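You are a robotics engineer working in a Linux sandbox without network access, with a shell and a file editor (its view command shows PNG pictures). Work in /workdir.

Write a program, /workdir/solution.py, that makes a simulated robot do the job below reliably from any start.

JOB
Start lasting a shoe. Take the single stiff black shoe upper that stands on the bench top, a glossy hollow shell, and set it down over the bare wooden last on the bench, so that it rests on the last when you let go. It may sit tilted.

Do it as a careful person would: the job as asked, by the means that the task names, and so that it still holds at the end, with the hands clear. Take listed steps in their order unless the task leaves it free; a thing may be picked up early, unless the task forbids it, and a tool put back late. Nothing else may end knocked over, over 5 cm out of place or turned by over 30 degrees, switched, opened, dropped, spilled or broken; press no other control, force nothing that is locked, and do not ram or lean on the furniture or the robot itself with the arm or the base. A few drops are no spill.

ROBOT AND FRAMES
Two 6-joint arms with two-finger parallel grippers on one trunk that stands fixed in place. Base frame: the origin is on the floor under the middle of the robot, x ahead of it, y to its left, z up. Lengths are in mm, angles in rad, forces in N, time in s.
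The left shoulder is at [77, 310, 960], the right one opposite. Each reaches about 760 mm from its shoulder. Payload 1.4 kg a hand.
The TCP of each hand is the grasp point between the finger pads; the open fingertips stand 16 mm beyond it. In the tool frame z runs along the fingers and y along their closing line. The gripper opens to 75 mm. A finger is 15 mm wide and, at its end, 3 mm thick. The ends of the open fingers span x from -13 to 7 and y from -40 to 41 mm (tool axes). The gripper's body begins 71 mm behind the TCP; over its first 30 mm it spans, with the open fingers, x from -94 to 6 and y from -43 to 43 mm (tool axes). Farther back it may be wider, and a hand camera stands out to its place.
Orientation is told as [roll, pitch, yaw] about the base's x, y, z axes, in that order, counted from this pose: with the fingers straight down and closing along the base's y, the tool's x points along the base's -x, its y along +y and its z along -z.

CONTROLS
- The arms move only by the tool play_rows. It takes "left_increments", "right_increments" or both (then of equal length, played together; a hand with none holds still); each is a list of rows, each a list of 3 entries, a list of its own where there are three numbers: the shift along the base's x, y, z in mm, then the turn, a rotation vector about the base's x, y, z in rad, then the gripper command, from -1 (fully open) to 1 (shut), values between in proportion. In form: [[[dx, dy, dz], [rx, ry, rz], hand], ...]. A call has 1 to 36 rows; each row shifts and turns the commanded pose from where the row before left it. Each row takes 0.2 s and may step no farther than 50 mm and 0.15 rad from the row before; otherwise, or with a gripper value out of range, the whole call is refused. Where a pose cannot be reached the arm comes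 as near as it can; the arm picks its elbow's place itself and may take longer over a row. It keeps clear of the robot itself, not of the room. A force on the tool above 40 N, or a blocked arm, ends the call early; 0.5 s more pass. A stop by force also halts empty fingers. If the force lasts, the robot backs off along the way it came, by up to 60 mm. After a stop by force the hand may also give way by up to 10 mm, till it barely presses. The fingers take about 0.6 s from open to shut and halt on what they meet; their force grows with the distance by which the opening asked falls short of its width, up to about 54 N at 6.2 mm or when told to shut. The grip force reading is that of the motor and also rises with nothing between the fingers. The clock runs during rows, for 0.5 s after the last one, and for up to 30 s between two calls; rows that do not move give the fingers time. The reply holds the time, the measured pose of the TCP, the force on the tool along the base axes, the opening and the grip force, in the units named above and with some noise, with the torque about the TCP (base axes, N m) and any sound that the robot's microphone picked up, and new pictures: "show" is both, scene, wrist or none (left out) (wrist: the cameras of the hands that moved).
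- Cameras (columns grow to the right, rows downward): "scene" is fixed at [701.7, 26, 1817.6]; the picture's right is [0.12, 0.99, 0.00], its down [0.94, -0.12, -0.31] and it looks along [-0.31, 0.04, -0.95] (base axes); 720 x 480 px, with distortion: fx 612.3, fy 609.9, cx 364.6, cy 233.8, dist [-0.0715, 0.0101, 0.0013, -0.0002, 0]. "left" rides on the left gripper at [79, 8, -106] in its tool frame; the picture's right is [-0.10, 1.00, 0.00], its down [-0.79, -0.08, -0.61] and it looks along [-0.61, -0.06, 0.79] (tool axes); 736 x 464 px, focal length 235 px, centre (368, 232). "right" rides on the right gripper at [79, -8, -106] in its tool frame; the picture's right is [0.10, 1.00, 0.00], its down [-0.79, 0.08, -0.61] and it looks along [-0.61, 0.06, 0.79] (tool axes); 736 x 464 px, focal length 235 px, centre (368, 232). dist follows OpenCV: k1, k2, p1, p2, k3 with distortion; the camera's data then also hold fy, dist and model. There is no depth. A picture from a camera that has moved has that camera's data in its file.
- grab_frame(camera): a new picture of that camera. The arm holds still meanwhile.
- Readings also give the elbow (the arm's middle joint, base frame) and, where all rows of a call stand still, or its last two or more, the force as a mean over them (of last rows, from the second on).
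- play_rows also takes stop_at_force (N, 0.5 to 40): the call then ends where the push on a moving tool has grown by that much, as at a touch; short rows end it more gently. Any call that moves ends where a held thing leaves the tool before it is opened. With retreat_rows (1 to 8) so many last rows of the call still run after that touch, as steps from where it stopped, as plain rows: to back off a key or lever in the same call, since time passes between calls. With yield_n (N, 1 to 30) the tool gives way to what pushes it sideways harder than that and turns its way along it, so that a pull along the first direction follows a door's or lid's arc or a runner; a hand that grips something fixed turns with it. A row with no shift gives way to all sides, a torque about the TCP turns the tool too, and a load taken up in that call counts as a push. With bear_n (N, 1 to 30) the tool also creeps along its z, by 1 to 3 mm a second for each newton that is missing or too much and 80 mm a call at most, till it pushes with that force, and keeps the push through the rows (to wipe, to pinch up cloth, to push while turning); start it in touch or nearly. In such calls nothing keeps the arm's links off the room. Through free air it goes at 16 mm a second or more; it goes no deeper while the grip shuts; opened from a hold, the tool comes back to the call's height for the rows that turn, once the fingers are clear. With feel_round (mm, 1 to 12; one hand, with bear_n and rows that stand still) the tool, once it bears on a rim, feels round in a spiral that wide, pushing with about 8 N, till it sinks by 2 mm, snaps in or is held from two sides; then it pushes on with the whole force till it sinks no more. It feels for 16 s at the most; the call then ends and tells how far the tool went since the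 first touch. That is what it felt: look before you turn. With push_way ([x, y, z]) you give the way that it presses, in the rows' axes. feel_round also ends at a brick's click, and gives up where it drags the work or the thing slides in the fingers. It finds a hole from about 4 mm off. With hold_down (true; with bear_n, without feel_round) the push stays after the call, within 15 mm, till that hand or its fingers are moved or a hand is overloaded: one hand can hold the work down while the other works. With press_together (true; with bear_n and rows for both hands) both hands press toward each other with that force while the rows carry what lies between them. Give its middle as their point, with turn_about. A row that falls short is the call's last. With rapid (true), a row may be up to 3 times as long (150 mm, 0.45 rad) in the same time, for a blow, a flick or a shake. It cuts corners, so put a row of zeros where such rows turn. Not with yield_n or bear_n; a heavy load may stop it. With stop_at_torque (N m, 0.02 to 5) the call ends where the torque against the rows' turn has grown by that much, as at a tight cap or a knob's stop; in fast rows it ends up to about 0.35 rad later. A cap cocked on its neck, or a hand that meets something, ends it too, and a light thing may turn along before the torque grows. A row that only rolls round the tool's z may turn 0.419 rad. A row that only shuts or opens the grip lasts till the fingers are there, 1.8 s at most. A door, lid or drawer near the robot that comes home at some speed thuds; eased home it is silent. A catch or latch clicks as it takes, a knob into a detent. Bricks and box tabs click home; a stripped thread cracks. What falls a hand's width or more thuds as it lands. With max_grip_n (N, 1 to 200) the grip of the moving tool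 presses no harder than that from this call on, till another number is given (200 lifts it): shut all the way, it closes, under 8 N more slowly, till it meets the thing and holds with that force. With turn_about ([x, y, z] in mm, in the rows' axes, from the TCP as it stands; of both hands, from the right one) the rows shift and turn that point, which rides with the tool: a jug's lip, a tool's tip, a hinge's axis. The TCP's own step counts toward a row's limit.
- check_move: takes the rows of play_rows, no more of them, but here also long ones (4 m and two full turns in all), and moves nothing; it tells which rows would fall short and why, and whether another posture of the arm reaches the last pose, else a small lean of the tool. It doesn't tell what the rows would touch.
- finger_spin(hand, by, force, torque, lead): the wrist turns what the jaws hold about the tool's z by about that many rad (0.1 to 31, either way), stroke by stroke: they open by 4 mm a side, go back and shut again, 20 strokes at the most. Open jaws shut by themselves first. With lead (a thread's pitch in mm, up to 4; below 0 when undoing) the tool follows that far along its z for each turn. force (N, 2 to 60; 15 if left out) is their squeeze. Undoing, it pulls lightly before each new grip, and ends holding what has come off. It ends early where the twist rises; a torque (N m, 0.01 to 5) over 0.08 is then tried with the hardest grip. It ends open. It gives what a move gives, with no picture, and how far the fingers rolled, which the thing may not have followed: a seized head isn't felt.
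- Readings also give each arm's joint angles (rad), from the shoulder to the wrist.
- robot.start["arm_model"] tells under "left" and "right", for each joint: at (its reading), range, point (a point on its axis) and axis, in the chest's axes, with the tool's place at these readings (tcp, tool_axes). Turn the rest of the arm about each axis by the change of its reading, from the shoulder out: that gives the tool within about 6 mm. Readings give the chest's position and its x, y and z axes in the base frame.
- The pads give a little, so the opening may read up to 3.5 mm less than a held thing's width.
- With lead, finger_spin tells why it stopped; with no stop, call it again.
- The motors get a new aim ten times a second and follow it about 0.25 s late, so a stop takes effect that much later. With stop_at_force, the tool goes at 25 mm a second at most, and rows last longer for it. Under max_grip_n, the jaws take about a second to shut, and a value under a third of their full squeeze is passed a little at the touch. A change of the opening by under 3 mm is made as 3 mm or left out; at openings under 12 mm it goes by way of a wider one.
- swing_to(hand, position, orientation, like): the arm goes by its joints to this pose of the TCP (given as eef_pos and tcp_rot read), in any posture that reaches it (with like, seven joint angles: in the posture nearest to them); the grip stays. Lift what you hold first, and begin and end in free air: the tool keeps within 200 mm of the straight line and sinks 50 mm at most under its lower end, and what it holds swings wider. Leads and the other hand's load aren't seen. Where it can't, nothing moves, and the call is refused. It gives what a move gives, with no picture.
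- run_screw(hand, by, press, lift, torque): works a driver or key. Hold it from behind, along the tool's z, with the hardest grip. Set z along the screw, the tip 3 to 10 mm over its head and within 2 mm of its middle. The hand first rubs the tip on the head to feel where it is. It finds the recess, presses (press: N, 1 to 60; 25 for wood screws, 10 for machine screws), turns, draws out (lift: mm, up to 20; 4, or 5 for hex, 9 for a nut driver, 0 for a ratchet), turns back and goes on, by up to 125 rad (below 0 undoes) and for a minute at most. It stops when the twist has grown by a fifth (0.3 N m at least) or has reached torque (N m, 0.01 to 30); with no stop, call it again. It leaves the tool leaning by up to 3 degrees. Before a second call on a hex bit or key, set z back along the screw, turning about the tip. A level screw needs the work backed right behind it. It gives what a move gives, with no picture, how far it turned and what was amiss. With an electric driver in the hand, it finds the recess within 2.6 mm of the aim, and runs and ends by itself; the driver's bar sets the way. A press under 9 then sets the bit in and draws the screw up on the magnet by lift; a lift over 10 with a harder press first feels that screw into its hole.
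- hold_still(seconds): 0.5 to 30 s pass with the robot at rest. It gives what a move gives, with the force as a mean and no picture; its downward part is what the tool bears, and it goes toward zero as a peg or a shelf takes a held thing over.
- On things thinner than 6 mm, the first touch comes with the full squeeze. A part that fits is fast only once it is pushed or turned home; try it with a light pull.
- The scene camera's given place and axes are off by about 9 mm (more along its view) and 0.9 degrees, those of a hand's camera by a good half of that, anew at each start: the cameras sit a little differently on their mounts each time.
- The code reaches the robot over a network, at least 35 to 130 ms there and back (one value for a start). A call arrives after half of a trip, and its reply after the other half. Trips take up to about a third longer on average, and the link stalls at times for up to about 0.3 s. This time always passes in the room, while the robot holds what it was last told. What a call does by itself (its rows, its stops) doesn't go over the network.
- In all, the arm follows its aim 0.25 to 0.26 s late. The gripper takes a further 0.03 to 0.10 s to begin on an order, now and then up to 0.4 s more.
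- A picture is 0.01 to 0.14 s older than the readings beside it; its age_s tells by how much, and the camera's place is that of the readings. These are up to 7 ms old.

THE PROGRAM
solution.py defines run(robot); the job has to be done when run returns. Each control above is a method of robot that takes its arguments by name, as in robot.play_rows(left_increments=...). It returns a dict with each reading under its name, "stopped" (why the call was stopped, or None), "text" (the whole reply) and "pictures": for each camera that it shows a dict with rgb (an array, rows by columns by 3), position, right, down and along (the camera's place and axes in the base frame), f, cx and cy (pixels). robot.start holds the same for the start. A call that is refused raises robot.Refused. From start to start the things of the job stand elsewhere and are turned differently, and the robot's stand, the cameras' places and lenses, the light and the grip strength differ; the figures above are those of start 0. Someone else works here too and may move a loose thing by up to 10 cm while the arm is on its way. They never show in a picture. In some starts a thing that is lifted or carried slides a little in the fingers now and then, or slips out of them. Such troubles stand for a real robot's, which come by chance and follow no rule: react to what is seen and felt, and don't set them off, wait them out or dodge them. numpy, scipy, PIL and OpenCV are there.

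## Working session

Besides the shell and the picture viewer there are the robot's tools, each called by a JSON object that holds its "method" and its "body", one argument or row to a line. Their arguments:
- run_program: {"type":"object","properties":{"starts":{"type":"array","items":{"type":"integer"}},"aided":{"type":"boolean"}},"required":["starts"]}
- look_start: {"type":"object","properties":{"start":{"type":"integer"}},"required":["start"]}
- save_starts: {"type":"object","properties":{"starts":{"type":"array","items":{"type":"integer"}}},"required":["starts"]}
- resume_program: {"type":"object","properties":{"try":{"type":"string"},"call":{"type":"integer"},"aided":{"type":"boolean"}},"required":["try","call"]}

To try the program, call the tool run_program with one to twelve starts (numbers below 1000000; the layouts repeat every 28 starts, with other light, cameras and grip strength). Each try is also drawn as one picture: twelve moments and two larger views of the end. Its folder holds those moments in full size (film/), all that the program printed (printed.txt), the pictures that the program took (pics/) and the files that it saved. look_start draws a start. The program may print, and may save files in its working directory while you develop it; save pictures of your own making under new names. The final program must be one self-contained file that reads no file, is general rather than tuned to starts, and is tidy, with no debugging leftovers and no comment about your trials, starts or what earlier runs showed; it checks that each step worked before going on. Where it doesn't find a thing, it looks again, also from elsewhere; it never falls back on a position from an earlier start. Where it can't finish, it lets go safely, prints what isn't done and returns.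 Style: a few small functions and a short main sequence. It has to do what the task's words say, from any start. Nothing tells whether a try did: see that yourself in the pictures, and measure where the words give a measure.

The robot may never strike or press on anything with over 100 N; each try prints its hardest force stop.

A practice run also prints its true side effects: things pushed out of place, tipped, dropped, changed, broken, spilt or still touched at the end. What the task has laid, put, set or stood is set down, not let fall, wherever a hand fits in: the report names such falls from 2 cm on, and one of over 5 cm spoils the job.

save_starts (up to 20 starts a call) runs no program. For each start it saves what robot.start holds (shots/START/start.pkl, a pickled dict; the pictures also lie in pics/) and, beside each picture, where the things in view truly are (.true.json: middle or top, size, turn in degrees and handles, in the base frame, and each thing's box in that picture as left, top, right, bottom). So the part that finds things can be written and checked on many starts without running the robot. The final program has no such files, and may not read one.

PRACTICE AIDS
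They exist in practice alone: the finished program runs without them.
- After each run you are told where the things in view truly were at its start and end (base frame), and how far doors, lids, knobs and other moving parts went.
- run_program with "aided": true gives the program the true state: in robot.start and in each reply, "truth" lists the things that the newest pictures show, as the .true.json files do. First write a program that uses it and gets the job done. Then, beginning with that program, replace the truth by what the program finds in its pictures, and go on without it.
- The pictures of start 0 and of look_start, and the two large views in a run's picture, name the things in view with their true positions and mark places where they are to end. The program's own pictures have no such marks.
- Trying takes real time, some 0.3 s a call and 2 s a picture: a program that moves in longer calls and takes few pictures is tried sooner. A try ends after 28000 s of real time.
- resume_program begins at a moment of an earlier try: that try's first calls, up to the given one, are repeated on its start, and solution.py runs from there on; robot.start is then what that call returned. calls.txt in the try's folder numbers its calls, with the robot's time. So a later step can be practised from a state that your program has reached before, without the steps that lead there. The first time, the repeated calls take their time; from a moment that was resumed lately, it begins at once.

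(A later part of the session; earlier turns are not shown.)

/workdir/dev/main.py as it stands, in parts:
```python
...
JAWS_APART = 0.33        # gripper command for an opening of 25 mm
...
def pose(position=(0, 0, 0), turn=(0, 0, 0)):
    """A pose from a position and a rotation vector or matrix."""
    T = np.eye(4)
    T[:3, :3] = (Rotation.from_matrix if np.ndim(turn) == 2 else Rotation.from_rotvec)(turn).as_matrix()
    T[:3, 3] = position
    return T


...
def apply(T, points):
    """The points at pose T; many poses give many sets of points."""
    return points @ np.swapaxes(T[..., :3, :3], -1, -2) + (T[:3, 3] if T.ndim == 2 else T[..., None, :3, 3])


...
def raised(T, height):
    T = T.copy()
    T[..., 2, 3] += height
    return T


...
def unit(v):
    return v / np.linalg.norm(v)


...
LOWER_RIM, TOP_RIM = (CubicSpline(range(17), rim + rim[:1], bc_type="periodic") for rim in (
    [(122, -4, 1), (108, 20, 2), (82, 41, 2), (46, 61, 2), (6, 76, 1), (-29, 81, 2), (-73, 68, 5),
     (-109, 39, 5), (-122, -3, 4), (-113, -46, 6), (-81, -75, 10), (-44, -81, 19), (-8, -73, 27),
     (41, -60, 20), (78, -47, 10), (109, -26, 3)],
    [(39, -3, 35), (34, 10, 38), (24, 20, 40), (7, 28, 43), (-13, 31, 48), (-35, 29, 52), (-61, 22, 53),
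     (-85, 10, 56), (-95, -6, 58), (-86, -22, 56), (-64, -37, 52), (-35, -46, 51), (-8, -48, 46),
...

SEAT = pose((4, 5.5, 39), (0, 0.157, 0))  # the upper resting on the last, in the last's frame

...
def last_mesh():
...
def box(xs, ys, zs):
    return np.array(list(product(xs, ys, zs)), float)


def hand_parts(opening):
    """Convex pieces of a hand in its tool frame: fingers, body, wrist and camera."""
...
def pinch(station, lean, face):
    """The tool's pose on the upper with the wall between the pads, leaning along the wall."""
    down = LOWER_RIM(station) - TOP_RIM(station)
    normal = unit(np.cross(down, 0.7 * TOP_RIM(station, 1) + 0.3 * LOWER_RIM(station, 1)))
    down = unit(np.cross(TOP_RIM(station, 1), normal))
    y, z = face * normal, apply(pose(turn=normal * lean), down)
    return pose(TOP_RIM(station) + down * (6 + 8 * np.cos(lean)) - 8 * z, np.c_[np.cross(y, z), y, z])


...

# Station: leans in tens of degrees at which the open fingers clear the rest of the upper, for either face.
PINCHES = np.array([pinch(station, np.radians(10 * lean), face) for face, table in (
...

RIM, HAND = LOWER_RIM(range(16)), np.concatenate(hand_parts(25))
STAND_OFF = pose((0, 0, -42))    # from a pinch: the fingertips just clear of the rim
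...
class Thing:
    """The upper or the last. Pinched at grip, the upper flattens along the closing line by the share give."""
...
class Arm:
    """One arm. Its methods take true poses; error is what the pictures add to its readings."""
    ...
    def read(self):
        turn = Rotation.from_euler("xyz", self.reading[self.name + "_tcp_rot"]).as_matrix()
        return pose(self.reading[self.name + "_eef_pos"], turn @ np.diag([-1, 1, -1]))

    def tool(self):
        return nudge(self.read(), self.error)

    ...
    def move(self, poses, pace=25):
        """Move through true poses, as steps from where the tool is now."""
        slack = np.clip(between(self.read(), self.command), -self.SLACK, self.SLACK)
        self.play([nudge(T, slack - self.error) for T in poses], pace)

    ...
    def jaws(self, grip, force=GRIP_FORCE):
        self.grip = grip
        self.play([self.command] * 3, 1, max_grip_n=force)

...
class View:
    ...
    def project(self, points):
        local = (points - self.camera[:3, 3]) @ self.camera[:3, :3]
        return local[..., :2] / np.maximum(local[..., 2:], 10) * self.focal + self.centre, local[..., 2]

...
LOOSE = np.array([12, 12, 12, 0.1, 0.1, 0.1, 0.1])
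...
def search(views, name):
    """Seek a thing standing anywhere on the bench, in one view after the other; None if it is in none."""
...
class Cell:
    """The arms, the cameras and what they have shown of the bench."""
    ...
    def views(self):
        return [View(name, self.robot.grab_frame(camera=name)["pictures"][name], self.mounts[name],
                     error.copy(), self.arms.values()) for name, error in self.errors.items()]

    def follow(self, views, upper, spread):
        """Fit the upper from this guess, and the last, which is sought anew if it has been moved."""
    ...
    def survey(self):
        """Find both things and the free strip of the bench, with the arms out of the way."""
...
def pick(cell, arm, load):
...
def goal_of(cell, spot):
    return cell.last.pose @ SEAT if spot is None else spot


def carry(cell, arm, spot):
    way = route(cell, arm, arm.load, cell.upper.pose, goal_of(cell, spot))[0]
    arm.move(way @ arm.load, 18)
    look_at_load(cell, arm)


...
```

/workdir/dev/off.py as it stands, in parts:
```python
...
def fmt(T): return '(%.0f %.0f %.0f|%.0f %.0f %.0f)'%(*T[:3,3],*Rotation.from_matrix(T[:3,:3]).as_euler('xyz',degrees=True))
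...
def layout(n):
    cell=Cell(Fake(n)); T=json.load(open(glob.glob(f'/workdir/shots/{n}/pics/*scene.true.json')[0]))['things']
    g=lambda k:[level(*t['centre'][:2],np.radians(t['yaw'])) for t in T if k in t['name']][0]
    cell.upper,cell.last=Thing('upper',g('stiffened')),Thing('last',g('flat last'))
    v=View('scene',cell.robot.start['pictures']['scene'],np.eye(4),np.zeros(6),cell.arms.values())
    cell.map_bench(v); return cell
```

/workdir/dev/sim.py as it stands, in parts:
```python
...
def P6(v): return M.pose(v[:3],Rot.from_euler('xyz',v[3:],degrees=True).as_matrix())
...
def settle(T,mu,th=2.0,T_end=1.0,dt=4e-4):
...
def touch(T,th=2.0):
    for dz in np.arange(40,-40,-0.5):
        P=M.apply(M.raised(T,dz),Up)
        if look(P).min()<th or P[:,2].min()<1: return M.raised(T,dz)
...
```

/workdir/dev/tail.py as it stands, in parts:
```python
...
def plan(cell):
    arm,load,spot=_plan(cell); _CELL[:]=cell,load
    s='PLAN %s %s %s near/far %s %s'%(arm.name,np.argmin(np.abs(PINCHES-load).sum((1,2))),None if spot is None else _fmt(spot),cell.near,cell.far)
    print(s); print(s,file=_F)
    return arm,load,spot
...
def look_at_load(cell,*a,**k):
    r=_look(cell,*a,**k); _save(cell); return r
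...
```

View /workdir/dev/a.png

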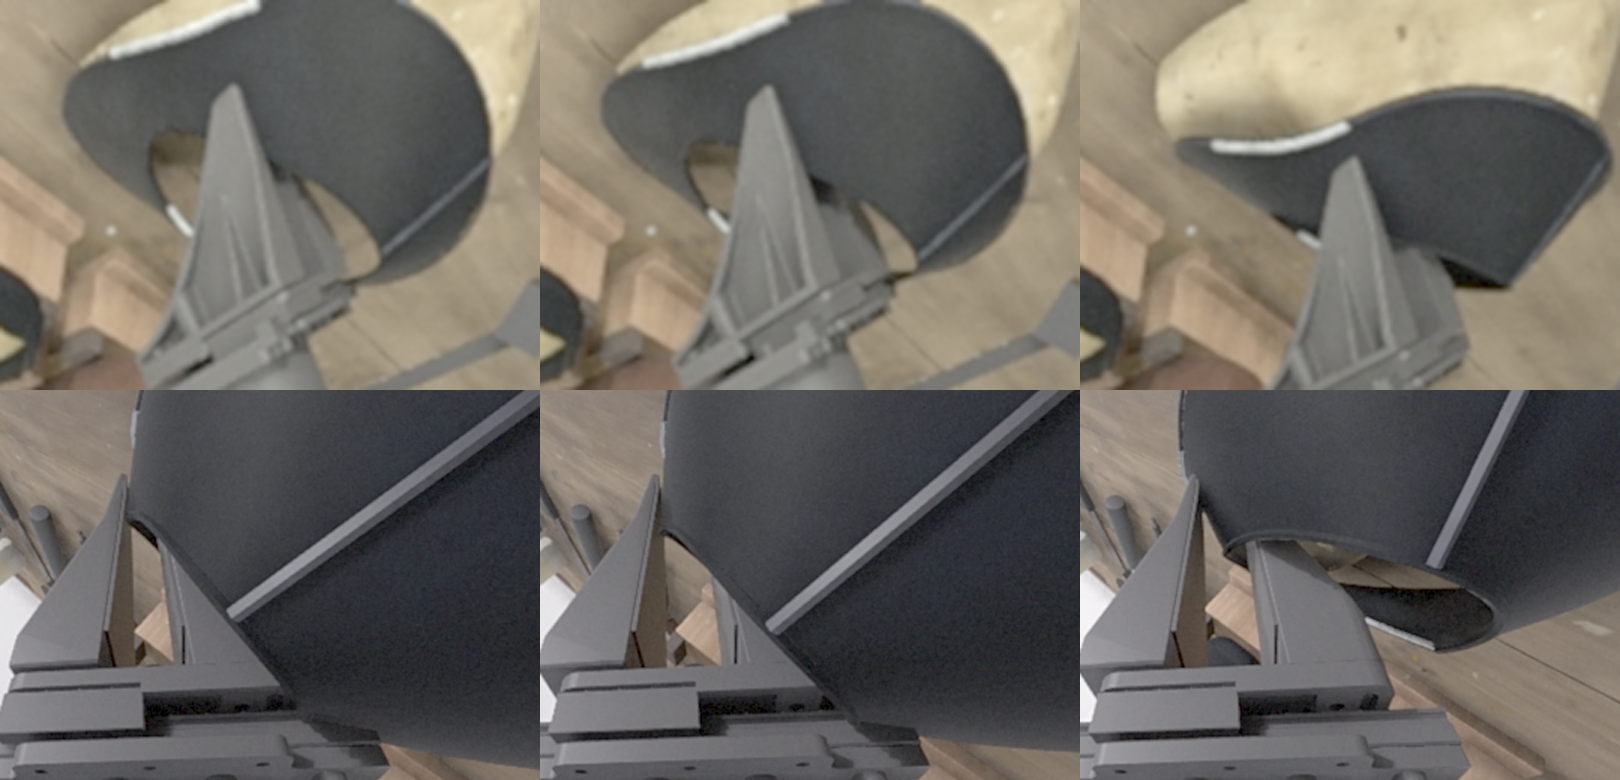

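```bash
cd /workdir/dev; cat > clear.py <<'EOF'
from sim import *
from main import *
from scipy.spatial import ConvexHull
s,t=np.arange(192)/12,np.linspace(0,1,20)[:,None,None]
UP=((1-t)*LOWER_RIM(s)+t*TOP_RIM(s)).reshape(-1,3)
neck = box((-22, 6), (0, 7), (-10,))
PARTS=[ConvexHull(p) for p in (np.r_[neck, box((-7, 7), (0, 3), (16,))], np.r_[neck, box((-88, 0), (0, 26), (-57, -71))])]
LP=last_mesh(); LP=np.stack([map_coordinates(np.concatenate([LP,LP[:,:1]],1)[...,k],np.meshgrid(np.linspace(0,30,60),np.linspace(0,20,50)),order=1).ravel() for k in range(3)],-1)
def dist(P): return min((P@h.equations[:,:3].T+h.equations[:,3]).max(1).min() for h in PARTS)
def body(P): return np.linalg.norm(np.maximum(np.abs(P-(-44,0,-121))-(50,43,50),0),axis=1).min()
seat=P6(np.array([9,5,41,2,12,0.]))
def pinch(station, lean, face, depth=18):
    down = LOWER_RIM(station) - TOP_RIM(station)
    normal = unit(np.cross(down, 0.7 * TOP_RIM(station, 1) + 0.3 * LOWER_RIM(station, 1)))
    down = unit(np.cross(TOP_RIM(station, 1), normal))
    y, z = face * normal, apply(pose(turn=normal * lean), down)
    return pose(TOP_RIM(station) + down * (depth-16 + 8 * np.cos(lean)) - 8 * z, np.c_[np.cross(y, z), y, z])
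def clear(T,back=(0,10,20,30)):
    U=apply(np.linalg.inv(T),UP); L=apply(np.linalg.inv(seat@T),LP)
    ins=np.sign(apply(np.linalg.inv(T),np.array([-20,0,10.]))[1])
    f=lambda P,d:min(dist(P*(1,ins,1)-(0,d,-b)) for b in back)
    return max((min(f(U,d)-2,f(L,d)),d) for d in (8,10,12,14,16))+(min(body(U)-2,body(L)),ins)
if __name__=='__main__':
  for face in (1,-1):
    for st in np.arange(3,13.1,0.5):
        row=''
        for lean in range(-4,3) if face==1 else range(-1,6):
            c=clear(pinch(st,np.radians(10*lean),face)); row+=' |%2d:%4.1f@%-2d b%2.0f'%(lean,*c[:3]) if c[0]>4 else ' |'+' '*14
        print('%2d %4.1f'%(face,st),c[3],row,flush=True)
EOF
time python3 clear.py
```

```text
 1  3.0 -1.0  |-4: 7.5@12 b 6 |-3: 7.5@12 b 5 |-2: 6.0@10 b 5 |               |               |               |              
 1  3.5 -1.0  |-4: 8.6@14 b 7 |-3: 9.6@14 b 9 |-2: 7.6@12 b 9 |               |               |               |              
 1  4.0 -1.0  |-4: 8.1@16 b 8 |-3: 9.3@16 b11 |-2: 9.2@14 b12 |-1: 5.8@10 b13 |               |               |              
 1  4.5 -1.0  |-4: 6.7@14 b 9 |-3: 8.1@14 b13 |-2: 8.6@14 b15 |-1: 8.3@14 b15 |               |               |              
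 1  5.0 -1.0  |-4: 4.5@10 b12 |-3: 6.7@12 b15 |-2: 7.9@12 b16 |-1: 8.7@14 b17 | 0: 8.3@16 b18 |               |              
 1  5.5 -1.0  |               |-3: 5.1@8  b19 |-2: 6.7@10 b19 |-1: 7.7@12 b18 | 0: 8.6@14 b18 | 1: 5.6@14 b19 |              
 1  6.0 -1.0  |               |               |-2: 6.3@10 b23 |-1: 8.2@12 b21 | 0: 8.7@14 b20 | 1: 6.0@14 b20 |              
 1  6.5 -1.0  |               |               |-2: 5.5@10 b28 |-1: 7.4@14 b26 | 0: 8.6@16 b25 | 1: 4.7@16 b23 |              
 1  7.0 -1.0  |               |               |-2: 4.7@12 b34 |-1: 7.0@16 b33 | 0: 5.2@16 b33 |               |              
 1  7.5 -1.0  |               |               |               |               |               |               |              
 1  8.0 -1.0  |               |               |               |               |               |               |              
 1  8.5 -1.0  |               |-3: 4.0@16 b37 |               |               |               |               |              
 1  9.0 -1.0  |-4: 5.4@16 b27 |-3: 7.2@16 b39 |-2: 4.9@12 b38 |               |               |               |              
 1  9.5 -1.0  |-4: 7.7@16 b29 |-3: 8.4@16 b30 |-2: 5.6@12 b27 |               |               |               |              
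 1 10.0 -1.0  |-4: 9.4@16 b25 |-3: 8.5@14 b22 |-2: 6.1@10 b20 |               |               |               |              
 1 10.5 -1.0  |-4: 9.2@16 b19 |-3: 8.6@14 b20 |-2: 6.1@10 b18 |               |               |               |              
 1 11.0 -1.0  |-4: 8.4@16 b 9 |-3: 9.5@16 b13 |-2: 8.2@14 b15 |-1: 5.7@10 b14 |               |               |              
 1 11.5 -1.0  |               |-3: 6.1@12 b 3 |-2: 7.5@12 b 6 |-1: 7.1@12 b 9 | 0: 4.2@8  b 8 |               |              
 1 12.0 -1.0  |               |               |-2: 4.8@8  b 4 |-1: 6.5@10 b 5 | 0: 4.5@8  b 3 |               |              
 1 12.5 -1.0  |               |               |               |-1: 5.2@10 b 4 | 0: 4.1@8  b 2 |               |              
 1 13.0 -1.0  |               |               |               |               |               |               |              
-1  3.0 1.0  |               | 0: 5.2@10 b 5 | 1: 5.5@10 b 6 |               |               |               |              
-1  3.5 1.0  |               | 0: 7.5@14 b10 | 1: 7.6@12 b 9 | 2: 6.0@10 b 7 |               |               |              
-1  4.0 1.0  |               | 0: 7.5@14 b13 | 1: 8.7@14 b10 | 2: 7.2@12 b 7 | 3: 5.8@10 b 5 |               |              
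-1  4.5 1.0  |               | 0: 6.0@14 b16 | 1: 9.5@16 b14 | 2: 9.2@16 b11 | 3: 8.6@14 b 7 | 4: 6.5@12 b 3 |              
-1  5.0 1.0  |               |               | 1: 7.4@12 b19 | 2:11.0@16 b17 | 3:10.2@16 b15 | 4: 9.2@16 b11 | 5: 6.9@16 b 5
-1  5.5 1.0  |               |               | 1: 5.2@8  b19 | 2: 8.5@12 b20 | 3:10.8@16 b20 | 4: 9.8@16 b19 | 5: 8.6@16 b14
-1  6.0 1.0  |               |               |               | 2: 6.7@10 b21 | 3: 9.7@14 b22 | 4:10.6@16 b24 | 5: 9.0@16 b19
-1  6.5 1.0  |               |               |               | 2: 5.5@10 b26 | 3: 8.4@14 b28 | 4: 9.1@16 b30 | 5: 7.1@16 b23
-1  7.0 1.0  |               |               |               | 2: 4.8@12 b37 | 3: 7.0@16 b40 | 4: 5.3@16 b31 |              
-1  7.5 1.0  |               |               |               |               |               |               |              
-1  8.0 1.0  |               |               |               |               |               |               |              
-1  8.5 1.0  |               |               | 1: 4.0@16 b41 |               |               |               |              
-1  9.0 1.0  |               | 0: 5.4@16 b33 | 1: 7.2@16 b33 | 2: 5.0@14 b34 |               |               |              
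-1  9.5 1.0  |               | 0: 6.8@16 b24 | 1: 7.6@14 b24 | 2: 5.5@12 b26 |               |               |              
-1 10.0 1.0  |-1: 4.3@14 b18 | 0: 7.6@16 b18 | 1: 7.0@12 b18 | 2: 5.1@10 b20 |               |               |              
-1 10.5 1.0  |-1: 6.1@16 b16 | 0: 7.8@14 b15 | 1: 6.5@12 b15 | 2: 4.6@10 b16 |               |               |              
-1 11.0 1.0  |               | 0: 7.4@16 b13 | 1: 6.6@14 b12 | 2: 5.4@12 b11 | 3: 4.3@10 b10 |               |              
-1 11.5 1.0  |               |               | 1: 6.9@12 b 7 | 2: 6.3@12 b 6 | 3: 6.1@10 b 4 | 4: 4.2@8  b 1 |              
-1 12.0 1.0  |               |               | 1: 4.0@8  b 2 | 2: 6.6@10 b 1 | 3: 6.7@10 b 1 | 4: 6.1@10 b-1 |              
-1 12.5 1.0  |               |               |               | 2: 5.0@10 b 2 | 3: 6.2@10 b 3 | 4: 6.5@12 b 3 | 5: 4.4@12 b-2
-1 13.0 1.0  |               |               |               |               |               | 4: 4.5@10 b 1 | 5: 4.3@12 b-1
real	0m5.820s
user	0m5.883s
sys	0m0.118s
```

```bash
cd /workdir/dev; cat > t2.py <<'EOF'
from sim import *
from itertools import product
from multiprocessing import Pool
def one(a):
    mu,x,y,roll,yaw=a
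    best=None
    for p in np.arange(4,19,1.0):   # pitch at which both ends touch
        T=touch(P6(np.array([x,y,40,roll,p,yaw],float))); z=M.apply(T,com)[2]
        if best is None or z<best[0]: best=z,T
    E,low,sd,sp=settle(M.raised(best[1],2),mu,T_end=0.8)
    return a,fmt(best[1]),fmt(E),M.apply(E,np.array([0,0,29.])).round(),low
if __name__=='__main__':
    jobs=[(mu,x,y,r,w) for mu in (0.4,) for x in (6,11,16) for y,r,w in ((5,2,0),(-2,2,0),(12,2,0),(5,-8,0),(5,12,0),(5,2,-6),(5,2,6),(-2,12,0),(12,-8,0),(-2,-8,0),(12,12,0))]
    for a,t,e,c,low in Pool(2).imap(one,jobs): print(a,t,'->',e,c,'low %.0f'%low,flush=True)
EOF
time OMP_NUM_THREADS=1 python3 t2.py
cat > t.py <<'EOF'
from off import *
import clear
table=((1,{4:(-3,-2),4.5:(-3,-2,-1),5:(-3,-2,-1,0),5.5:(-2,-1,0),6:(-1,0),10:(-4,-3),10.5:(-4,-3),11:(-3,-2)}),
 (-1,{4:(0,1),4.5:(1,2),5:(1,2,3,4),5.5:(2,3,4,5),6:(2,3,4,5),10:(0,1),10.5:(0,1),11:(0,1)}))
names=[(f,s,l) for f,t in table for s,ls in t.items() for l in ls]
M.PINCHES=np.array([clear.pinch(s,np.radians(10*l),f) for f,s,l in names]); M.SEAT=clear.seat
for n in range(20):
    c=layout(n); out=[]
    try:
        for _ in range(5):
            a,l,s=plan(c); k=np.argmin(np.abs(M.PINCHES-l).sum((1,2))); out+=[a.name,names[k],None if s is None else fmt(s)]
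            if s is None: break
            c.upper=Thing('upper',s)
    except Setback as e: out+=[e]
    print(n,*out,flush=True)
EOF
time python3 t.py
```

```text
(0.4, 6, 5, 2, 0) (6 5 41|2 11 -0) -> (4 5 39|-4 9 -0) [ 9.  7. 68.] low 21
(0.4, 6, -2, 2, 0) (6 -2 42|2 11 -0) -> (-8 -8 31|37 7 -9) [ -8. -26.  54.] low 1
(0.4, 6, 12, 2, 0) (6 12 42|2 11 -0) -> (-3 18 32|-24 7 3) [-1. 30. 58.] low 1
(0.4, 6, 5, -8, 0) (6 5 41|-8 10 -0) -> (-11 15 26|-19 2 6) [-11.  25.  53.] low 1
(0.4, 6, 5, 12, 0) (6 5 43|12 10 -0) -> (-13 8 12|-5 -7 5) [-17.  11.  41.] low 1
(0.4, 6, 5, 2, -6) (6 5 42|2 10 -6) -> (-13 6 13|-4 -7 2) [-17.   8.  41.] low 1
(0.4, 6, 5, 2, 6) (6 5 42|2 11 6) -> (-14 13 12|-7 -6 9) [-18.  16.  41.] low 1
(0.4, 6, -2, 12, 0) (6 -2 42|12 11 0) -> (4 -2 39|15 10 -0) [  8. -10.  67.] low 17
(0.4, 6, 12, -8, 0) (6 12 40|-8 11 0) -> (1 17 34|-26 9 3) [ 4. 30. 59.] low 1
(0.4, 6, -2, -8, 0) (6 -2 44|-8 9 -0) -> (-12 2 14|1 -8 -4) [-16.   2.  42.] low 1
(0.4, 6, 12, 12, 0) (6 12 45|12 10 -0) -> (-15 12 12|-6 -6 8) [-18.  15.  41.] low 1
(0.4, 11, 5, 2, 0) (11 5 43|2 14 -0) -> (10 6 42|1 13 -0) [16.  6. 70.] low 15
(0.4, 11, -2, 2, 0) (11 -2 45|2 13 -0) -> (9 0 42|8 13 -0) [15. -4. 70.] low 15
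(0.4, 11, 12, 2, 0) (11 12 45|2 13 -0) -> (2 21 34|-26 9 2) [ 6. 33. 59.] low 1
(0.4, 11, 5, -8, 0) (11 5 44|-8 13 0) -> (1 18 33|-25 9 4) [ 4. 30. 59.] low 1
(0.4, 11, 5, 12, 0) (11 5 46|12 13 0) -> (0 16 34|-26 9 6) [ 3. 29. 59.] low 1
(0.4, 11, 5, 2, -6) (11 5 44|2 13 -6) -> (10 6 43|7 14 -6) [16.  2. 71.] low 14
(0.4, 11, 5, 2, 6) (11 5 44|2 14 6) -> (-8 16 28|-21 4 6) [-7. 26. 55.] low 1
(0.4, 11, -2, 12, 0) (11 -2 43|12 14 0) -> (11 -2 43|11 14 -0) [18. -8. 71.] low 13
(0.4, 11, 12, -8, 0) (11 12 42|-8 14 0) -> (3 19 34|-26 9 1) [ 6. 32. 60.] low 1
(0.4, 11, -2, -8, 0) (11 -2 47|-8 12 0) -> (6 2 41|6 11 0) [12. -1. 69.] low 17
(0.4, 11, 12, 12, 0) (11 12 48|12 13 0) -> (2 19 34|-26 10 3) [ 6. 32. 60.] low 1
(0.4, 16, 5, 2, 0) (16 5 44|2 16 -0) -> (17 5 42|2 16 -0) [25.  4. 70.] low 10
(0.4, 16, -2, 2, 0) (16 -2 44|2 15 0) -> (17 -1 42|8 16 1) [25. -5. 70.] low 9
(0.4, 16, 12, 2, 0) (16 12 44|2 15 0) -> (14 19 37|-28 13 -1) [20. 32. 62.] low 1
(0.4, 16, 5, -8, 0) (16 5 44|-8 15 0) -> (21 16 37|-23 16 -1) [28. 28. 62.] low 1
(0.4, 16, 5, 12, 0) (16 5 44|12 15 -0) -> (16 4 43|6 16 -0) [24.  1. 71.] low 10
(0.4, 16, 5, 2, -6) (16 5 44|2 15 -6) -> (16 6 44|6 16 -6) [24.  2. 71.] low 10
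(0.4, 16, 5, 2, 6) (16 5 44|2 15 6) -> (16 15 39|-26 16 3) [23. 28. 64.] low 1
(0.4, 16, -2, 12, 0) (16 -2 44|12 15 -0) -> (16 -2 42|10 16 -0) [24. -8. 70.] low 9
(0.4, 16, 12, -8, 0) (16 12 42|-8 15 0) -> (13 19 37|-28 13 -1) [19. 32. 62.] low 1
(0.4, 16, -2, -8, 0) (16 -2 46|-8 14 0) -> (17 2 43|-1 16 1) [24.  3. 71.] low 11
(0.4, 16, 12, 12, 0) (16 12 48|12 14 0) -> (14 20 37|-27 13 -1) [20. 33. 62.] low 1
0 left (1, 10.5, -4) None
1 left (-1, 10, 0) (545 200 800|0 0 120) left (-1, 6, 4) (545 80 800|0 0 -135) right (-1, 5, 4) None
2 left (-1, 10.5, 1) (570 0 800|0 0 90) right (-1, 10.5, 1) None
3 left (-1, 6, 5) None
4 no way to move the upper is within reach
5 left (1, 11, -3) None
6 left (1, 10, -4) (515 80 800|0 0 -165) left (-1, 4, 0) (485 80 800|0 0 -105) right (-1, 4.5, 2) None
7 left (1, 10.5, -4) (550 0 800|0 0 135) right (1, 11, -2) None
8 left (-1, 5.5, 5) (520 80 800|0 0 -150) right (-1, 5.5, 5) None
9 left (1, 4.5, -1) (545 -80 800|0 0 -135) right (1, 10.5, -4) (545 -40 800|0 0 135) right (-1, 10.5, 1) None
10 left (-1, 5, 4) None
11 left (-1, 10.5, 1) (490 80 800|0 0 75) left (1, 11, -2) (490 80 800|0 0 150) right (1, 11, -3) None
12 left (1, 11, -3) None
13 right (-1, 5, 4) (530 40 800|0 0 -60) right (1, 5, -3) None
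14 right (1, 5, -3) (605 -440 800|0 0 -120) right (-1, 5.5, 5) (605 -440 800|0 0 135) right (1, 11, -3) None
15 left (-1, 5, 4) (455 80 800|0 0 -135) right (-1, 5, 4) None
16 left (-1, 10, 1) (470 440 800|0 0 135) left (1, 10.5, -4) (500 80 800|0 0 -165) right (1, 10.5, -4) None
17 right (1, 5, -3) None
18 no way to move the upper is within reach
19 left (-1, 4, 0) (490 160 800|0 0 -90) right (-1, 5, 4) None
real	0m7.731s
user	0m14.371s
sys	0m0.139s

real	0m5.695s
user	0m5.496s
sys	0m0.439s
```

```bash
cd /workdir/dev; python3 - <<'EOF'
s=open('main.py').read()
a=s.index("# Station: leans in tens"); b=s.index("RIM, HAND =")
s=s[:a]+'''# Station: leans in tens of degrees at which the open hand is well clear of the rest of the upper, for either face.
PINCHES = np.array([pinch(station, np.radians(10 * lean), face) for face, table in (
    (1, {4: (-3, -2), 4.5: (-3, -2, -1), 5: (-3, -2, -1, 0), 5.5: (-2, -1, 0), 6: (-1, 0),
         10: (-4, -3), 10.5: (-4, -3), 11: (-3, -2)}),
    (-1, {4: (0, 1), 4.5: (1, 2), 5: (1, 2, 3, 4), 5.5: (2, 3, 4, 5), 6: (2, 3, 4, 5),
          10: (0, 1), 10.5: (0, 1), 11: (0, 1)}))
    for station, leans in table.items() for lean in leans])

'''+s[b:]
s=s.replace("down * (6 + 8 * np.cos(lean))","down * (3 + 8 * np.cos(lean))")
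s=s.replace("SEAT = pose((4, 5.5, 39), (0, 0.157, 0))","SEAT = pose((11, 1, 42), (0.12, 0.23, -0.04))")
open('main.py','w').write(s)
EOF
cat > exp.py <<'EOF'
import os,random
def _look_free(cell,guess=None):
    try: cell.follow(cell.views(), cell.upper if guess is None else Thing('upper',guess), LOOSE)
    except Setback as e: print('  !',e,file=_F)
_n=int(os.getcwd().split('start')[-1])
_force=(7,15)[_n//28%2]
_jaws0=Arm.jaws
Arm.jaws=lambda self,grip: _jaws0(self,grip,_force)
def _run(robot):
    cell=Cell(robot); cell.survey()
    arm,load,spot=plan(cell); print('force',_force); pick(cell,arm,load); carry(cell,arm,spot)
    for above in (40,15,5,0):
        arm.move([raised(goal_of(cell,spot),above)@arm.load],6); look_at_load(cell,arm)
    arm.jaws(0.84); cell.upper=Thing('upper',cell.upper.pose); _look_free(cell)
    arm.jaws(JAWS_APART); _look_free(cell)
    arm.move([cell.upper.pose@load@STAND_OFF],8); _look_free(cell)
    arm.move([raised(arm.tool(),60)]); arm.load=None
    cell.survey()
EOF
cat main.py tail.py exp.py > ../solution.py; cat > rep.py <<'EOF'
import sys,glob,re
for d in sorted(glob.glob('/workdir/runs/%s*'%sys.argv[1]),key=lambda d:int(d.split('start')[-1])%28):
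    L=open(d+'/log.txt').read().split('\n'); print('==',d.split('/')[-1],*[l[5:40] for l in L if l.startswith('PLAN')],*[l for l in L if 'Setback' in l and 'raise' not in l or '!' in l or 'Error' in l])
    rows=[(l,L[i+1]) for i,l in enumerate(L) if l.startswith('#')]
    for l,t in rows[-int(sys.argv[2]):]:
        m=re.search(r'(#\S+) \w+<(\w+) .*(g\S+ rel.*\]) d',l); h=re.search(r'hold.*',l); t=re.search(r'TRUE (.*) last',t)
        print('  ',m[1],m[3],'| T',t[1] if t else '',h[0] if h else '')
EOF
```

```text
(no output)
```

{"method": "run_program", "body": {
  "starts": [17,45,0,28,3,31],
  "aided": true
}}

```text
start 17: the program ran to its end; ended at 59 s after 59 calls; force stops 0; side effects: none; picture: runs/015_start17/film.png
truly, at the start (base frame, mm): stiffened upper middle [465.0, 171.0, 829.0], turned -16.0 degrees; right-foot square-toed flat last middle [447.0, -105.0, 839.0], turned -22.0 degrees; lasting margin middle [671.0, -148.0, 900.0], its own corners [[740.0, -120.0, 887.0], [622.0, -119.0, 914.0], [622.0, -172.0, 914.0], [740.0, -188.0, 887.0]], 44% lying open; lasting margin middle [671.0, -2.0, 901.0], its own corners [[740.0, 37.0, 887.0], [622.0, 22.0, 915.0], [622.0, -31.0, 916.0], [740.0, -31.0, 887.0]], 49% lying open; bench stove knob middle [650.0, 558.0, 858.0], turned to 0.0 degrees (shut 0.0, open 150.0)
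truly, at the end (base frame, mm): stiffened upper middle [446.0, -127.0, 862.0], turned -27.0 degrees; right-foot square-toed flat last middle [447.0, -105.0, 839.0], turned -22.0 degrees; lasting margin middle [671.0, -148.0, 900.0], its own corners [[740.0, -120.0, 887.0], [622.0, -119.0, 914.0], [622.0, -172.0, 914.0], [740.0, -188.0, 887.0]], 44% lying open
truly, parts that move: bench stove knob turns from 0 (shut) to 150 (open) degrees: 0 at the start, 0 to 0 on the way, 0 at the end; pincer handle turns from 0 (shut) to 42 (open) degrees: 10 at the start, 10 to 10 on the way, 10 at the end
PLAN right 5 None near/far 335 630
force 7

start 45: the program ran to its end; ended at 64 s after 59 calls; force stops 0; side effects: upper stack is still touched; picture: runs/015_start45/film.png
truly, at the start (base frame, mm): stiffened upper middle [465.0, 171.0, 829.0], turned -16.0 degrees; right-foot square-toed flat last middle [447.0, -105.0, 839.0], turned -22.0 degrees; lasting margin middle [671.0, -2.0, 901.0], its own corners [[740.0, 37.0, 887.0], [622.0, 22.0, 915.0], [622.0, -31.0, 916.0], [740.0, -31.0, 887.0]], 49% lying open; lasting margin middle [671.0, -148.0, 900.0], its own corners [[740.0, -120.0, 887.0], [622.0, -119.0, 914.0], [622.0, -172.0, 914.0], [740.0, -188.0, 887.0]], 44% lying open
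truly, at the end (base frame, mm): stiffened upper middle [349.0, -279.0, 1109.0], turned -24.0 degrees; right-foot square-toed flat last middle [447.0, -105.0, 839.0], turned -22.0 degrees; lasting margin middle [671.0, -148.0, 900.0], its own corners [[740.0, -120.0, 887.0], [622.0, -119.0, 914.0], [622.0, -172.0, 914.0], [740.0, -188.0, 887.0]], 44% lying open
truly, parts that move: bench stove knob turns from 0 (shut) to 150 (open) degrees: 0 at the start, 0 to 0 on the way, 0 at the end; heel tack slides from 0 (shut) to 10 (open) mm: 0 at the start, 0 to 0 on the way, 0 at the end; pincer handle turns from 0 (shut) to 42 (open) degrees: 10 at the start, 10 to 10 on the way, 10 at the end
PLAN right 5 None near/far 335 615
force 15
~^^^^^^^^^^^^^
  File "solution.py", line 742, in _run
    cell.survey()
    ~~~~~~~~~~~^^
  File "solution.py", line 502, in survey
    self.follow(views, Thing("upper", raised(upper.pose, 30 * near)), LOOSE if near else STANDING)
    ~~~~~~~~~~~^^^^^^^^^^^^^^^^^^^^^^^^^^^^^^^^^^^^^^^^^^^^^^^^^^^^^^^^^^^^^^^^^^^^^^^^^^^^^^^^^^^
  File "solution.py", line 486, in follow
    raise Setback(f"the {thing.name} is not where it was expected")
<run_path>.Setback: the upper is not where it was expected

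start 0: the program ran to its end; ended at 55 s after 59 calls; force stops 0; side effects: none; picture: runs/015_start0/film.png
truly, at the start (base frame, mm): stiffened upper middle [503.0, 181.0, 829.0], turned 149.0 degrees; right-foot square-toed flat last middle [458.0, -217.0, 839.0], turned 107.0 degrees
truly, at the end (base frame, mm): stiffened upper middle [485.0, 49.0, 829.0], turned 122.0 degrees; right-foot square-toed flat last middle [458.0, -217.0, 839.0], turned 107.0 degrees
truly, parts that move: bench stove knob turns from 0 (shut) to 150 (open) degrees: 0 at the start, 0 to 0 on the way, 0 at the end; pincer handle turns from 0 (shut) to 42 (open) degrees: 10 at the start, 10 to 10 on the way, 10 at the end
PLAN left 14 (490 40 800|0 0 120) near/far 390 665
force 7

start 28: the program ran to its end; ended at 88 s after 60 calls; force stops 0; side effects: none; picture: runs/015_start28/film.png
truly, at the start (base frame, mm): stiffened upper middle [503.0, 181.0, 829.0], turned 149.0 degrees; right-foot square-toed flat last middle [458.0, -217.0, 839.0], turned 107.0 degrees
truly, at the end (base frame, mm): stiffened upper middle [459.0, -199.0, 868.0], turned 106.0 degrees; right-foot square-toed flat last middle [458.0, -217.0, 839.0], turned 107.0 degrees
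truly, parts that move: bench stove knob turns from 0 (shut) to 150 (open) degrees: 0 at the start, 0 to 0 on the way, 0 at the end; pincer handle turns from 0 (shut) to 42 (open) degrees: 10 at the start, 10 to 10 on the way, 10 at the end
PLAN left 16 None near/far 385 685
force 15

start 3: the program ran to its end; ended at 61 s after 59 calls; force stops 0; side effects: none; picture: runs/015_start3/film.png
truly, at the start (base frame, mm): stiffened upper middle [530.0, 177.0, 829.0], turned 114.0 degrees; right-foot square-toed flat last middle [546.0, -48.0, 839.0], turned -178.0 degrees
truly, at the end (base frame, mm): stiffened upper middle [497.0, -78.0, 857.0], turned 166.0 degrees; right-foot square-toed flat last middle [546.0, -48.0, 839.0], turned -178.0 degrees
truly, parts that move: bench stove knob turns from 0 (shut) to 150 (open) degrees: 0 at the start, 0 to 0 on the way, 0 at the end; pincer handle turns from 0 (shut) to 42 (open) degrees: 10 at the start, 10 to 10 on the way, 10 at the end
PLAN left 35 None near/far 440 740
force 7
~^^^^^^^^^^^^^
  File "solution.py", line 742, in _run
    cell.survey()
    ~~~~~~~~~~~^^
  File "solution.py", line 502, in survey
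    self.follow(views, Thing("upper", raised(upper.pose, 30 * near)), LOOSE if near else STANDING)
    ~~~~~~~~~~~^^^^^^^^^^^^^^^^^^^^^^^^^^^^^^^^^^^^^^^^^^^^^^^^^^^^^^^^^^^^^^^^^^^^^^^^^^^^^^^^^^^
  File "solution.py", line 486, in follow
    raise Setback(f"the {thing.name} is not where it was expected")
<run_path>.Setback: the upper is not where it was expected

start 31: the program ran to its end; ended at 42 s after 41 calls; force stops 0; side effects: upper stack is still touched; picture: runs/015_start31/film.png
truly, at the start (base frame, mm): stiffened upper middle [530.0, 177.0, 829.0], turned 114.0 degrees; right-foot square-toed flat last middle [546.0, -48.0, 839.0], turned -178.0 degrees
truly, at the end (base frame, mm): stiffened upper middle [520.0, -54.0, 883.0], turned -179.0 degrees; right-foot square-toed flat last middle [546.0, -48.0, 839.0], turned -178.0 degrees; lasting margin middle [771.0, -148.0, 900.0], its own corners [[840.0, -120.0, 887.0], [722.0, -119.0, 914.0], [722.0, -172.0, 914.0], [840.0, -187.0, 887.0]], 44% lying open; lasting margin middle [771.0, -2.0, 901.0], its own corners [[840.0, 37.0, 887.0], [722.0, 22.0, 915.0], [722.0, -31.0, 916.0], [840.0, -30.0, 887.0]], 49% lying open; shoe on its last middle [840.0, -149.0, 853.0], turned 180.0 degrees; shoe on its last middle [840.0, -1.0, 853.0], turned -180.0 degrees; pincer handle middle [830.0, -285.0, 809.0], turned to 10.0 degrees (shut 0.0, open 42.0); shoe on its last middle [840.0, 149.0, 853.0], turned -180.0 degrees; pincers middle [828.0, -306.0, 809.0], turned 9.0 degrees
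truly, parts that move: bench stove knob turns from 0 (shut) to 150 (open) degrees: 0 at the start, 0 to 0 on the way, 0 at the end; pincer handle turns from 0 (shut) to 42 (open) degrees: 10 at the start, 10 to 10 on the way, 10 at the end
PLAN left 35 None near/far 435 735
force 15
ok_at_load
    r=_look(cell,*a,**k); _save(cell); return r
  File "solution.py", line 591, in look_at_load
    cell.follow(cell.views(), replace(cell.upper, pose=arm.tool() @ np.linalg.inv(arm.load), grip=grip), LOOSE)
    ~~~~~~~~~~~^^^^^^^^^^^^^^^^^^^^^^^^^^^^^^^^^^^^^^^^^^^^^^^^^^^^^^^^^^^^^^^^^^^^^^^^^^^^^^^^^^^^^^^^^^^^^^^^
  File "solution.py", line 486, in follow
    raise Setback(f"the {thing.name} is not where it was expected")
<run_path>.Setback: the upper is not where it was expected
```

```bash
cd /workdir/dev; python3 rep.py 015 6
```

```text
== 015_start0 left 14 (490 40 800|0 0 120) near/f
   #8/37 g0.02 rel(244 -110 7|0 -1 13) c[244, -111, 37] | T c[248, -108, 32] dyaw 13 tilt 0 hold(-5 1 -2|-1 6 -4)
   #9/41 g0.03 rel(244 -111 3|-0 -0 13) c[243, -112, 33] | T c[248, -110, 28] dyaw 13 tilt 1 hold(-5 1 -3|-2 6 -4)
   #10/45 g0.00 rel(243 -111 4|0 -1 13) c[243, -112, 33] | T c[247, -110, 29] dyaw 13 tilt 0 
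   #11/49 g0.00 rel(244 -111 5|-0 -1 13) c[243, -111, 34] | T c[247, -110, 29] dyaw 13 tilt 0 
   #12/53 g0.00 rel(244 -104 5|-0 -1 16) c[244, -104, 34] | T c[246, -104, 29] dyaw 15 tilt 0 
   #13/59 g0.00 rel(243 -107 1|0 -0 15) c[243, -107, 30] | T c[246, -104, 29] dyaw 15 tilt 0 
== 015_start28 left 16 None near/far 385 685
   #12/46 g0.00 rel(8 5 44|14 14 -3) c[14, -2, 71] | T c[17, -5, 69] dyaw -1 tilt 22 
   #13/46 g0.00 rel(8 5 44|14 14 -3) c[14, -2, 71] | T c[17, -5, 69] dyaw -1 tilt 22 
   #14/50 g0.00 rel(4 18 45|23 13 -7) c[9, 6, 71] | T c[17, -8, 68] dyaw -1 tilt 27 
   #15/50 g0.00 rel(4 18 45|23 13 -7) c[9, 6, 71] | T c[17, -8, 68] dyaw -1 tilt 27 
   #16/54 g0.00 rel(7 3 46|20 13 -1) c[13, -7, 72] | T c[17, -6, 68] dyaw -1 tilt 25 
   #17/60 g0.00 rel(8 1 47|20 14 -1) c[15, -9, 74] | T c[17, -6, 68] dyaw -1 tilt 25 
== 015_start31 left 35 None near/far 435 735 <run_path>.Setback: the upper is not where it was expected
   #4/21 g0.11 rel(15 -225 17|4 -2 -62) c[15, -223, 50] | T c[21, -227, 50] dyaw -60 tilt 2 hold(7 -1 -1|5 6 4)
   #5/25 g0.04 rel(5 -5 105|-1 4 3) c[7, -3, 135] | T c[9, 1, 132] dyaw 3 tilt 7 hold(9 -5 -4|5 10 5)
   #6/29 g0.00 rel(5 1 63|5 13 4) c[12, -1, 92] | T c[19, 5, 94] dyaw 3 tilt 17 hold(6 -11 -8|6 12 5)
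   #7/33 g0.00 rel(13 7 53|6 16 -1) c[21, 3, 81] | T c[28, 10, 83] dyaw 0 tilt 19 hold(3 -6 -7|6 16 5)
   #8/37 g0.00 rel(9 -2 51|7 15 -1) c[17, -5, 78] | T c[25, 3, 82] dyaw -1 tilt 18 hold(4 -6 -6|6 17 4)
   #9/41 g0.00 rel(10 0 51|7 14 -1) c[17, -3, 79] | T c[26, 5, 83] dyaw -1 tilt 17 hold(4 -5 -6|6 17 4)
== 015_start3 left 35 None near/far 440 740 <run_path>.Setback: the upper is not where it was expected
   #8/37 g0.35 rel(17 10 49|7 13 -7) c[24, 15, 90] | T c[26, 9, 74] dyaw -5 tilt 16 hold(-10 5 -17|1 0 1)
   #9/41 g0.35 rel(16 0 43|7 13 1) c[21, 6, 84] | T c[24, 1, 66] dyaw -1 tilt 15 hold(-10 10 -13|1 -0 2)
   #10/45 g0.00 rel(6 1 39|1 15 1) c[14, 0, 67] | T c[23, 5, 64] dyaw -1 tilt 17 
   #11/49 g0.00 rel(13 2 43|13 16 -1) c[20, -4, 70] | T c[28, 0, 68] dyaw 0 tilt 21 
   #12/53 g0.00 rel(35 -1 41|22 20 0) c[44, -12, 66] | T c[44, -8, 60] dyaw 2 tilt 29 
   #13/59 g0.00 rel(44 16 72|1 32 -10) c[60, 13, 97] | T c[50, 28, 57] dyaw -16 tilt 22 
== 015_start45 right 5 None near/far 335 615 <run_path>.Setback: the upper is not where it was expected
   #8/37 g0.06 rel(10 -1 47|7 13 -2) c[17, -3, 77] | T c[17, -4, 71] dyaw 0 tilt 15 hold(2 -3 -3|-3 2 -5)
   #9/41 g0.11 rel(7 -1 41|7 14 -2) c[15, -2, 73] | T c[14, -4, 66] dyaw 0 tilt 16 hold(2 -2 -3|-3 2 -6)
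   #10/45 g0.00 rel(8 0 46|11 14 -2) c[14, -5, 74] | T c[14, -6, 67] dyaw 0 tilt 19 
   #11/49 g0.00 rel(13 -9 41|30 12 -3) c[18, -23, 65] | T c[12, -16, 65] dyaw -2 tilt 35 
   #12/53 g0.00 rel(-18 -14 48|47 12 -7) c[-17, -36, 67] | T c[-15, -33, 64] dyaw -6 tilt 49 
   #13/59 g0.00 rel(4 -7 109|42 19 -6) c[9, -27, 129] | T c[-26, -198, 309] dyaw -2 tilt 49 
== 015_start17 right 5 None near/far 335 630
   #8/37 g0.00 rel(10 3 49|7 14 -0) c[17, -1, 77] | T c[13, -1, 72] dyaw 0 tilt 16 hold(-3 -7 -8|-1 3 -4)
   #9/41 g0.04 rel(12 1 44|7 13 -2) c[18, -2, 73] | T c[15, -3, 68] dyaw -1 tilt 16 hold(-3 -7 -8|-1 3 -4)
   #10/45 g0.00 rel(10 1 44|15 13 -3) c[16, -7, 71] | T c[13, -6, 67] dyaw -2 tilt 21 
   #11/49 g0.00 rel(11 -6 42|33 13 -6) c[15, -23, 66] | T c[11, -16, 64] dyaw -5 tilt 38 
   #12/53 g0.00 rel(4 -7 42|35 13 -9) c[7, -24, 65] | T c[7, -21, 62] dyaw -5 tilt 37 
   #13/59 g0.00 rel(6 -8 42|35 14 -8) c[9, -25, 65] | T c[7, -21, 62] dyaw -5 tilt 37 
```

```bash
cd /workdir/dev; cat > t.py <<'EOF'
from off import *
ims=[]
for run in ('015_start17','015_start45','015_start0','015_start28','015_start3','015_start31'):
    e=load(run)[1]; V=views(e)
    for v in V[1:]:
        tool=v.pivot; im=(255*(v.rgb/255.)**0.7).astype(np.uint8); im=cv2.resize(im[130:400,200:540],None,fx=1.2,fy=1.2,interpolation=cv2.INTER_CUBIC)
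        for part in hand_parts(75)[:4]:
            px=(v.project(apply(tool,part))[0]-(200,130)+0.5)*1.2-0.5
            cv2.polylines(im,[cv2.convexHull(px.astype(np.int32))],True,(0,255,0))
        ims.append(im); print(run,v.name,fmt(v.mount),v.focal,v.centre)
cv2.imwrite('a.png',np.vstack([np.hstack(ims[k:k+4]) for k in (0,4,8)])[...,::-1])
EOF
python3 t.py
```

```text
015_start17 left (80 8 -106|-38 0 96) [235.1 235.1] [368. 232.]
015_start17 right (80 -8 -106|-38 0 84) [235.1 235.1] [368. 232.]
015_start45 left (79 8 -107|-38 0 96) [235.1 235.1] [368. 232.]
015_start45 right (80 -8 -106|-38 0 84) [235.1 235.1] [368. 232.]
015_start0 left (80 8 -107|-38 0 96) [235.1 235.1] [368. 232.]
015_start0 right (80 -8 -106|-38 0 84) [235.1 235.1] [368. 232.]
015_start28 left (79 8 -107|-38 0 96) [235.1 235.1] [368. 232.]
015_start28 right (79 -8 -106|-38 0 84) [235.1 235.1] [368. 232.]
015_start3 left (79 8 -107|-38 0 95) [235.1 235.1] [368. 232.]
015_start3 right (79 -7 -106|-38 0 84) [235.1 235.1] [368. 232.]
015_start31 left (80 7 -107|-38 -0 96) [235.1 235.1] [368. 232.]
015_start31 right (79 -7 -106|-38 0 84) [235.1 235.1] [368. 232.]
```

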